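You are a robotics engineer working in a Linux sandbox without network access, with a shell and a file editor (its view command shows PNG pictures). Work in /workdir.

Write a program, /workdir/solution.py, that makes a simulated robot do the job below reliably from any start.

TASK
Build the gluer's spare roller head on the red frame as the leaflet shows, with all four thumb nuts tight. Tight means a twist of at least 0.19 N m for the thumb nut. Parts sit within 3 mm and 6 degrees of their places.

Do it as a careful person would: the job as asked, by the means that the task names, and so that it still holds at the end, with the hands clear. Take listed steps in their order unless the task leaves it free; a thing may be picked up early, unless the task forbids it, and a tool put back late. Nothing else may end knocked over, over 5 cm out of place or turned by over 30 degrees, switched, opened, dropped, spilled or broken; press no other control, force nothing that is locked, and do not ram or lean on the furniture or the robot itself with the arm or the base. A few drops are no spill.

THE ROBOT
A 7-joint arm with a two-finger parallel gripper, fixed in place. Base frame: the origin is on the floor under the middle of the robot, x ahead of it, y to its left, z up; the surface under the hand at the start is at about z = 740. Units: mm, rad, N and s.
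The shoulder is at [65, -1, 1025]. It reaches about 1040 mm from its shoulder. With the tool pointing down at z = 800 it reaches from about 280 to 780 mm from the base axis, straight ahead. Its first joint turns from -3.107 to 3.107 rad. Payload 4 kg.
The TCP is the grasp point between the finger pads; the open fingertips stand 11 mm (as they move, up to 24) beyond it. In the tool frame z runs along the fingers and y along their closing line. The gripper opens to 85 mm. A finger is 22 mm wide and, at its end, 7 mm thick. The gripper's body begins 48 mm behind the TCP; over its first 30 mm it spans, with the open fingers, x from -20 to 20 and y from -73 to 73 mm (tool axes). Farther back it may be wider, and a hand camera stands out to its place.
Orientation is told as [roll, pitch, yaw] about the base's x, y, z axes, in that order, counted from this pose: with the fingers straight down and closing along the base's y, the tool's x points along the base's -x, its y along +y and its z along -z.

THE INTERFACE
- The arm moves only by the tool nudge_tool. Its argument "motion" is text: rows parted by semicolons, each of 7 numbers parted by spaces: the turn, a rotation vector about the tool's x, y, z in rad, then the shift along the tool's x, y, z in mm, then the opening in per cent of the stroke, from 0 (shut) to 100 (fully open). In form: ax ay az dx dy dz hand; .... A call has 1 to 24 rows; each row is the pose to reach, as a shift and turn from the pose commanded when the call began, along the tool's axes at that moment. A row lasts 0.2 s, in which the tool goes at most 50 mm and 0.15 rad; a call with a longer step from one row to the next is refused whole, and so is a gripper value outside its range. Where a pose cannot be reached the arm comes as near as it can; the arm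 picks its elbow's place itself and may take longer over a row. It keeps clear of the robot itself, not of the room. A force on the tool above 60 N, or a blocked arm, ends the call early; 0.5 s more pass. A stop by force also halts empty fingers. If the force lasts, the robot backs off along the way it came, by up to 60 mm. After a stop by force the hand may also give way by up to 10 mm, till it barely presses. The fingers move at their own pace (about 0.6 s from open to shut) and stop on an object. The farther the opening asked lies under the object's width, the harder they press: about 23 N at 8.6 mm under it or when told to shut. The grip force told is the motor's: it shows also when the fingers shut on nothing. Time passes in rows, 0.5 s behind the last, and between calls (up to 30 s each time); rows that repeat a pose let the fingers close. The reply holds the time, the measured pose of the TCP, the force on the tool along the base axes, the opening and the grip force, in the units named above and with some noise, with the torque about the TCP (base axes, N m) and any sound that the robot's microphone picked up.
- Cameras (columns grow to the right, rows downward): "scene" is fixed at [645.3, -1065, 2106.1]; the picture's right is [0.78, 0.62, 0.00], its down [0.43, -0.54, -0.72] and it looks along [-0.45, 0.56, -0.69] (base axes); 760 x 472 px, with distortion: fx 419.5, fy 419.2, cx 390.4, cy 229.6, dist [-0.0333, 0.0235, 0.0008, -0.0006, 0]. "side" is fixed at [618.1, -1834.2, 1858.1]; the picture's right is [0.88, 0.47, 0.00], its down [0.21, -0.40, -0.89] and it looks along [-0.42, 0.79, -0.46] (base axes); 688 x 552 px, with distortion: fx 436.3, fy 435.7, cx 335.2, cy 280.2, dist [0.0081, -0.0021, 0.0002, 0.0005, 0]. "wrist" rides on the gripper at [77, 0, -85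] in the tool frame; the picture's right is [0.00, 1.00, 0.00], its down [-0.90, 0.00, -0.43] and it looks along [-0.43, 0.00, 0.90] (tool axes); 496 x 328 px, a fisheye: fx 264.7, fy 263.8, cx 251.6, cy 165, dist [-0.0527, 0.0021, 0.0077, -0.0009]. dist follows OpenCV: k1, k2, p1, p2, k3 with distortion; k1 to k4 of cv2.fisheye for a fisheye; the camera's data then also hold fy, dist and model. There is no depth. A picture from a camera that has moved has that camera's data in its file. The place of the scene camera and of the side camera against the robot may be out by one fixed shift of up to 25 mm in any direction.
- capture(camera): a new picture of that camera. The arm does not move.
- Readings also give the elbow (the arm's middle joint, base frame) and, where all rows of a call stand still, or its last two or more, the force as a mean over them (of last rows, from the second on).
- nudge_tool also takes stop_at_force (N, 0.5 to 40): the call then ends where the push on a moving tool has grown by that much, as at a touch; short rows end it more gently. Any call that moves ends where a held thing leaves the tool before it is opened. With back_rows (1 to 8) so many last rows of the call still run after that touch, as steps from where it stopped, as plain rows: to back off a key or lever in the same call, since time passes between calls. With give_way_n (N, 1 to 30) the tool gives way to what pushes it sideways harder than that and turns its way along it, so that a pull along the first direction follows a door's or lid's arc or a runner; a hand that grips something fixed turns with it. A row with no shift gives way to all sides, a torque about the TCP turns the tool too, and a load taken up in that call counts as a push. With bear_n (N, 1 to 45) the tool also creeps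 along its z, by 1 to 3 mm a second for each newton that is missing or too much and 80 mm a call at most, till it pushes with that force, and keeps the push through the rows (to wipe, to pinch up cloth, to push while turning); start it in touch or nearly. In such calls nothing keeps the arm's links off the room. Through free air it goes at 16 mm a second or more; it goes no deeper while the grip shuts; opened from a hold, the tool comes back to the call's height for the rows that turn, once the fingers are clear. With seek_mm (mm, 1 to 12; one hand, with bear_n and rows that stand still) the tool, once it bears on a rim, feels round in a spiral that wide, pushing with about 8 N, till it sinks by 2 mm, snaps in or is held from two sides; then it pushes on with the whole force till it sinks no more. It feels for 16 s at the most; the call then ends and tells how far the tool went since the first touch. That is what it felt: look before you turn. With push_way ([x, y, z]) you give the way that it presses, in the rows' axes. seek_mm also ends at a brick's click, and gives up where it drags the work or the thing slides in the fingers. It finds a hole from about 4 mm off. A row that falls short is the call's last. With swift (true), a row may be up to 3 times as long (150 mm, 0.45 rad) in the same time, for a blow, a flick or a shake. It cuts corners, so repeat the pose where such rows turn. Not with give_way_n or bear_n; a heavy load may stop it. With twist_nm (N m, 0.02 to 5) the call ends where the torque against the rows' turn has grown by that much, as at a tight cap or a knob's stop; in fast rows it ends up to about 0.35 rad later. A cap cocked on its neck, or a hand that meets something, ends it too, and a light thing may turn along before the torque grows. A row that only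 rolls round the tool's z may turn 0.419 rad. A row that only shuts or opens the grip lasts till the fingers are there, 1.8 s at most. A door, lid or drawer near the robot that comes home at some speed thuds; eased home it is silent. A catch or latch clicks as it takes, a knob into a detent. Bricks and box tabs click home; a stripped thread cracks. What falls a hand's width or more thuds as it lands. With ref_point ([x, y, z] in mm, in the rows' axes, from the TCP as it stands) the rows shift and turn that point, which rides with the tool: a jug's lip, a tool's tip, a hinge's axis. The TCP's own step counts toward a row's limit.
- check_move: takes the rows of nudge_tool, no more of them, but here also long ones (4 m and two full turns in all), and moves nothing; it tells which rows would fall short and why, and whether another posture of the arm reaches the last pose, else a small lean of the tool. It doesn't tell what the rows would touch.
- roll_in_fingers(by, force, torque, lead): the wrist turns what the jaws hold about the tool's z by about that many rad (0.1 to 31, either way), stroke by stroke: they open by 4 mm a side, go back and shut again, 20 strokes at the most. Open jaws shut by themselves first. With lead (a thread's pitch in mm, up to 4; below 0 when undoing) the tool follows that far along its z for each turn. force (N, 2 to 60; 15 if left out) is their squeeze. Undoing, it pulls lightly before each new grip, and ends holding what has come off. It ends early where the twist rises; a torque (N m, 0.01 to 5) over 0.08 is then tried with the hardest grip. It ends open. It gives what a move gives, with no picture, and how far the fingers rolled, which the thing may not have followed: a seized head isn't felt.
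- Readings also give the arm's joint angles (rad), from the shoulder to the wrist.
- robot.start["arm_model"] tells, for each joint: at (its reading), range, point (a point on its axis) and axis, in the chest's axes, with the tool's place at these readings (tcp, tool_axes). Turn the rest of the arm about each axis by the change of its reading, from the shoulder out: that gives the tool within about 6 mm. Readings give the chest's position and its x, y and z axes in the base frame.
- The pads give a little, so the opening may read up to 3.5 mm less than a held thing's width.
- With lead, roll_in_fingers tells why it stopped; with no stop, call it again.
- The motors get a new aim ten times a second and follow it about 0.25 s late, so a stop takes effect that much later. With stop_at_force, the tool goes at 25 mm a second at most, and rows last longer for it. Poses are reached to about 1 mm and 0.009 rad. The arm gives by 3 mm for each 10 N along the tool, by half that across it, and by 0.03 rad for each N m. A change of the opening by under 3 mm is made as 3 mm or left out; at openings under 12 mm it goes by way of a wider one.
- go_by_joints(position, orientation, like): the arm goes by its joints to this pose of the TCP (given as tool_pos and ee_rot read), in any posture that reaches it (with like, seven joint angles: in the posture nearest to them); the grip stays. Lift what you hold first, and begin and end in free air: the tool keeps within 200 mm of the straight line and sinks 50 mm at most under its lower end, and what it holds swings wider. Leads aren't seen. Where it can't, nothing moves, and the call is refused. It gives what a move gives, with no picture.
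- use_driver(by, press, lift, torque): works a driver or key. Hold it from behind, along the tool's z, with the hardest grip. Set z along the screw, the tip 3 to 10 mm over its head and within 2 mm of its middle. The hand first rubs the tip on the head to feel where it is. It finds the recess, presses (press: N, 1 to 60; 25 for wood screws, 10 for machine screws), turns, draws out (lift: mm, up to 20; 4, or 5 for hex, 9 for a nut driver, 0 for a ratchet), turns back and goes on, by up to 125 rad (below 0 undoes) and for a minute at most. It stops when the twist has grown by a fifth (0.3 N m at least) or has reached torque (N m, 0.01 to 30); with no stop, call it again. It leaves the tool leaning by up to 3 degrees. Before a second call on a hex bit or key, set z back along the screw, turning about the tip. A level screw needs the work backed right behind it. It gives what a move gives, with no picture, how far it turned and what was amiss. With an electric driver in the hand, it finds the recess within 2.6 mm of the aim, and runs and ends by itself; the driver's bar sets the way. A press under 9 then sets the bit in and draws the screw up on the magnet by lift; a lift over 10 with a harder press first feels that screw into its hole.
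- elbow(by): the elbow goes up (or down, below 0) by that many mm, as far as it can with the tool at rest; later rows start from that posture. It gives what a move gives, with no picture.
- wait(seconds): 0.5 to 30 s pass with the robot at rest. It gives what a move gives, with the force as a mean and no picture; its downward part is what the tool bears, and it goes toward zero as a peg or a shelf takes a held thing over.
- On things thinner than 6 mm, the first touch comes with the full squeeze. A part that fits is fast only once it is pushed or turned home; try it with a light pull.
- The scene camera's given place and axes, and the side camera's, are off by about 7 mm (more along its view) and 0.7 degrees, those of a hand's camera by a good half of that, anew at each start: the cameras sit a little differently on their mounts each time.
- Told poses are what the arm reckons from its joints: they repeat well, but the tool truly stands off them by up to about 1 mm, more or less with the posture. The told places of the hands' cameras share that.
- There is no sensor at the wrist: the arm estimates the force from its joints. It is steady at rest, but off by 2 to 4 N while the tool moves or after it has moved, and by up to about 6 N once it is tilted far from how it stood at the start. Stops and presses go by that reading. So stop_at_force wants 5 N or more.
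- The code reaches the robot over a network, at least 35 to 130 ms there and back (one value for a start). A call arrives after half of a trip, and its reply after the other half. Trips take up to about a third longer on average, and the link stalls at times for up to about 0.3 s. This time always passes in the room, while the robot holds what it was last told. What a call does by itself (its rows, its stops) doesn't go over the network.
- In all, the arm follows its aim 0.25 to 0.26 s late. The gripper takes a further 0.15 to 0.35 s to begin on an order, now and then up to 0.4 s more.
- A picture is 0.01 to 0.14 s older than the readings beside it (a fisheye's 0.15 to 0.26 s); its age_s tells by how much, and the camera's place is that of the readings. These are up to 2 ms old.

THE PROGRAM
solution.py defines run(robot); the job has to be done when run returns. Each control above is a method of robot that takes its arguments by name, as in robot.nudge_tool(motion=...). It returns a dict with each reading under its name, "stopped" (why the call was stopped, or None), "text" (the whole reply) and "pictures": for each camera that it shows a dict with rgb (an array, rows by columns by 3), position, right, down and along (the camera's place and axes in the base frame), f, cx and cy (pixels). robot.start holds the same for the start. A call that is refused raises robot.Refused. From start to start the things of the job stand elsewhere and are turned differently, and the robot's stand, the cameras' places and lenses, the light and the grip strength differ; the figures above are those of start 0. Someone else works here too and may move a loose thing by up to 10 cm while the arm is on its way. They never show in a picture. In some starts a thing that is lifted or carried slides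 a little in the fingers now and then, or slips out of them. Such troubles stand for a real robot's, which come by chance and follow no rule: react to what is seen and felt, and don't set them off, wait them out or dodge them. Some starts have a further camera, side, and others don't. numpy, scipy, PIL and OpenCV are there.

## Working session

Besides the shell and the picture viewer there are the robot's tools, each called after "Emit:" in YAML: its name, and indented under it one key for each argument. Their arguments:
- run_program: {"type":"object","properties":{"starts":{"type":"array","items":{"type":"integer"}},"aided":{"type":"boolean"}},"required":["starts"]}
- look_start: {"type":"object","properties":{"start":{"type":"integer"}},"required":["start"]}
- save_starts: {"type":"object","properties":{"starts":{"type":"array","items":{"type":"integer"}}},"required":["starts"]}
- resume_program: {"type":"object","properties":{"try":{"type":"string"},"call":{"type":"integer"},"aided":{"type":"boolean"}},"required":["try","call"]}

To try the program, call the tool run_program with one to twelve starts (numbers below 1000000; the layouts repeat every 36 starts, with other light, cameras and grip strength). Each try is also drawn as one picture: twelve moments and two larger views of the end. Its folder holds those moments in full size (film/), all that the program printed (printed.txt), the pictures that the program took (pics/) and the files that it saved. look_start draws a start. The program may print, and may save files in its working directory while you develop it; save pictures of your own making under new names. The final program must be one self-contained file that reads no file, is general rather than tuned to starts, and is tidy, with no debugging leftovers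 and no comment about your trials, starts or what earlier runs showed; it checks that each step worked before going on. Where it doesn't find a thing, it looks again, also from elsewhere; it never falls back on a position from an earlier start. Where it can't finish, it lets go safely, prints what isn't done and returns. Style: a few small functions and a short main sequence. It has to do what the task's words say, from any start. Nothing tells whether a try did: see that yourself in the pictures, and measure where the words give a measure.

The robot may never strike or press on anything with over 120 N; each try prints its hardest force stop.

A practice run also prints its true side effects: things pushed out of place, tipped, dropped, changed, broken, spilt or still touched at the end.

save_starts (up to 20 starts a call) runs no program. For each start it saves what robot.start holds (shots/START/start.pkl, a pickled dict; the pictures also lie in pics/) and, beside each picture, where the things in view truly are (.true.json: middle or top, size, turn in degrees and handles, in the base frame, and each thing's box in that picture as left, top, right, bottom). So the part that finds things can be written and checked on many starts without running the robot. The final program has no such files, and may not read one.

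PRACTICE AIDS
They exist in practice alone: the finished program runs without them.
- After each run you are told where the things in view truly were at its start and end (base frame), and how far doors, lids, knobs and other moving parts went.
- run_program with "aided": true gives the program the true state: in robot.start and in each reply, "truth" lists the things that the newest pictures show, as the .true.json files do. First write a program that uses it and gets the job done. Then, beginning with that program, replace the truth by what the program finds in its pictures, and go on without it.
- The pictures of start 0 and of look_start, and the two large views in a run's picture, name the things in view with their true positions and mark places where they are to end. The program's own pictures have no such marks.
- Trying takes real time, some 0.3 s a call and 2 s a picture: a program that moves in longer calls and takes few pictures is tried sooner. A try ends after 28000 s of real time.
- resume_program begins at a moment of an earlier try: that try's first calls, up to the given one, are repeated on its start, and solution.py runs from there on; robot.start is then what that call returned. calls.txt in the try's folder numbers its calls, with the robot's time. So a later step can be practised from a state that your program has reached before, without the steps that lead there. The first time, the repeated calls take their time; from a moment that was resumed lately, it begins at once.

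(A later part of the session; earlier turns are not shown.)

View /workdir/pics/a.png

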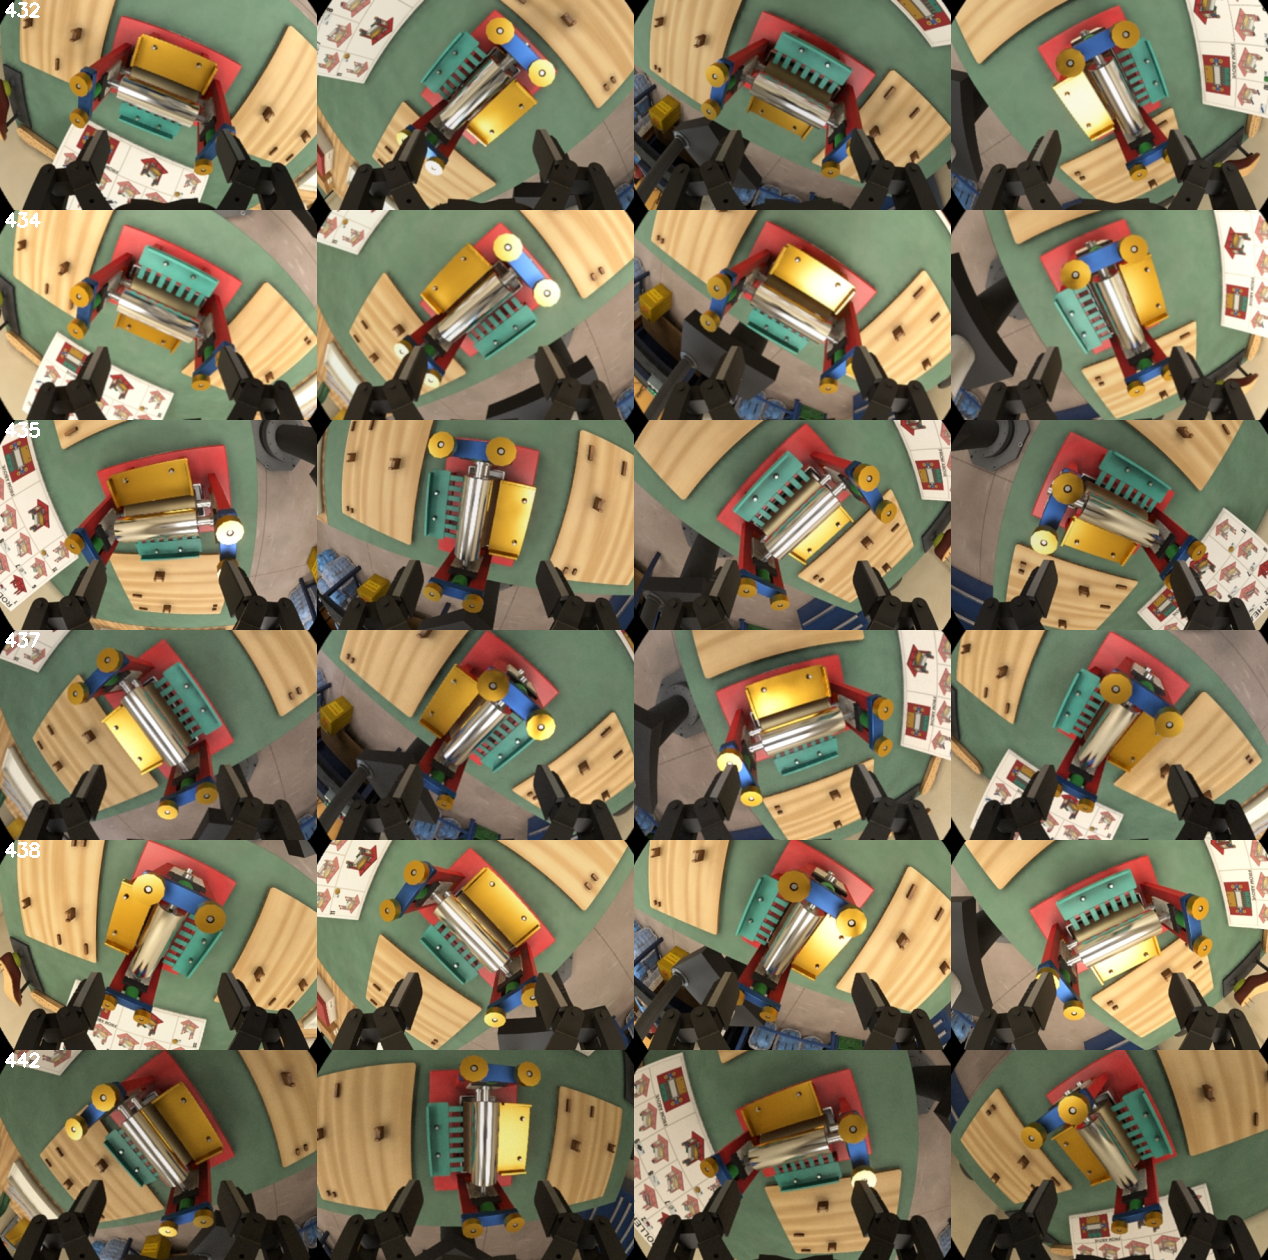

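View /workdir/pics/b.png

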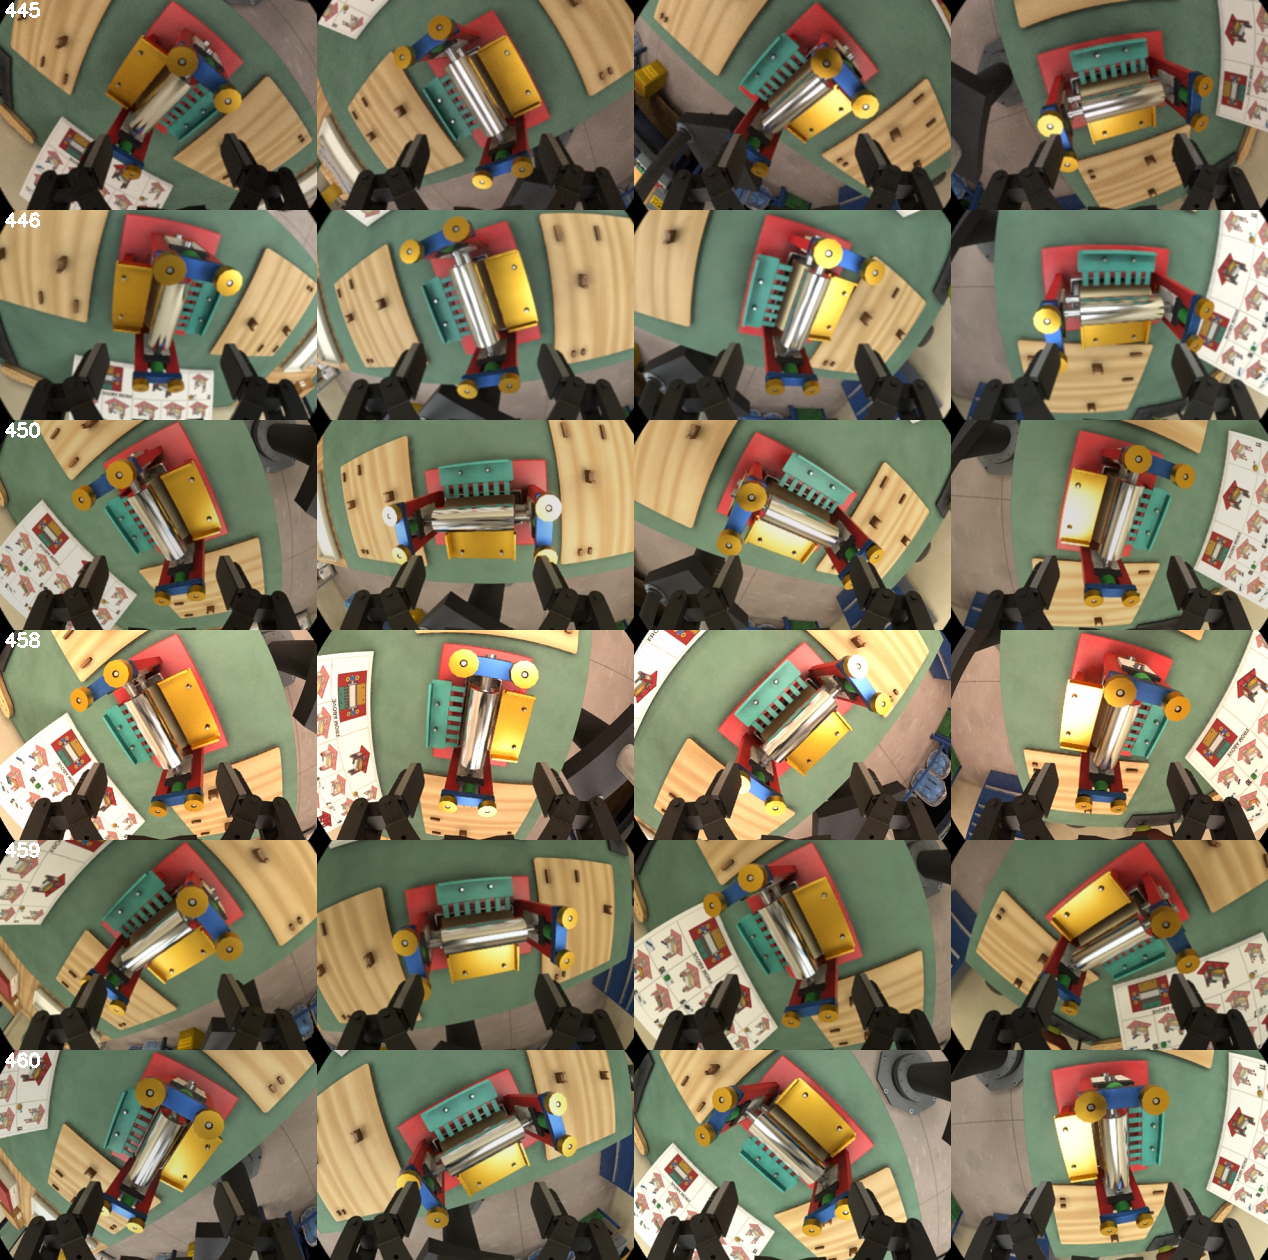

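View /workdir/pics/c.png

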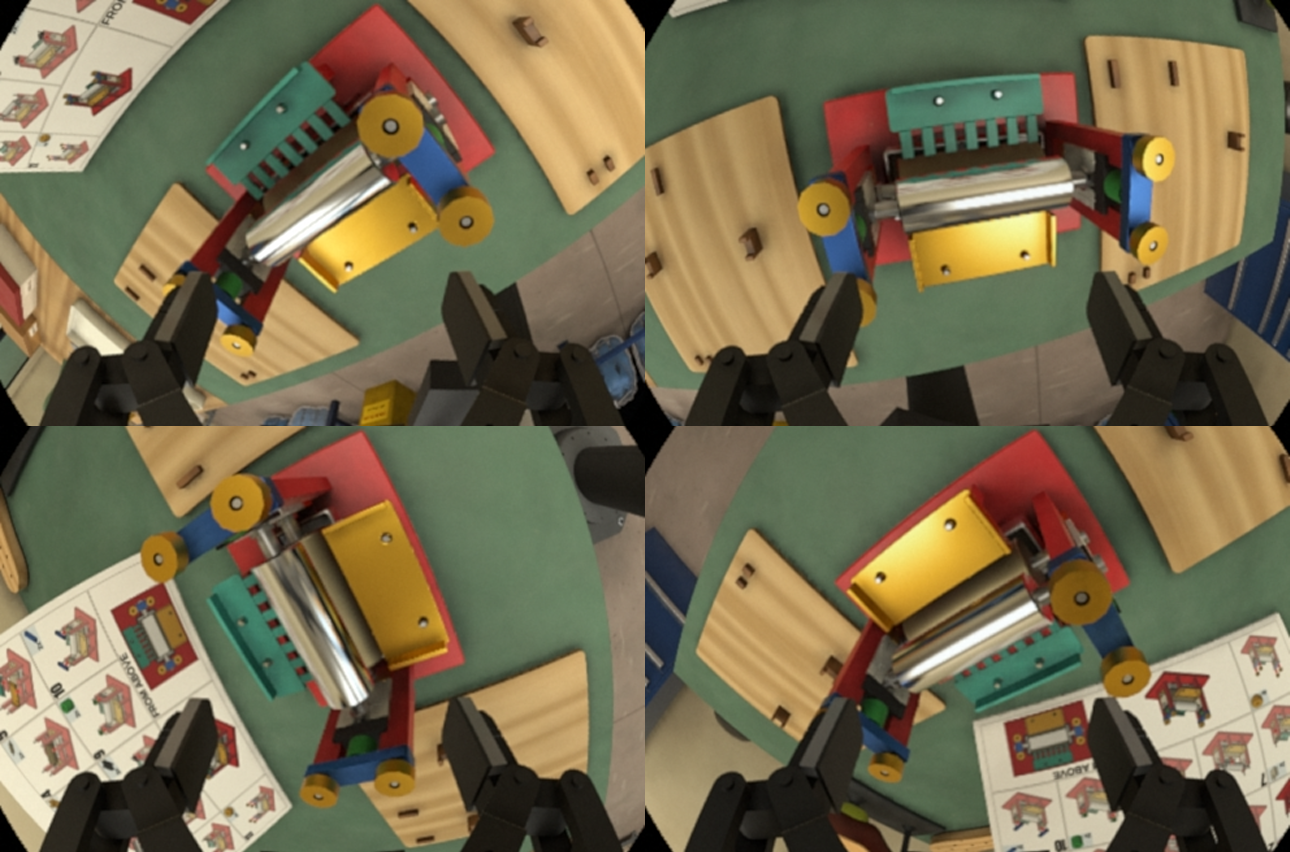

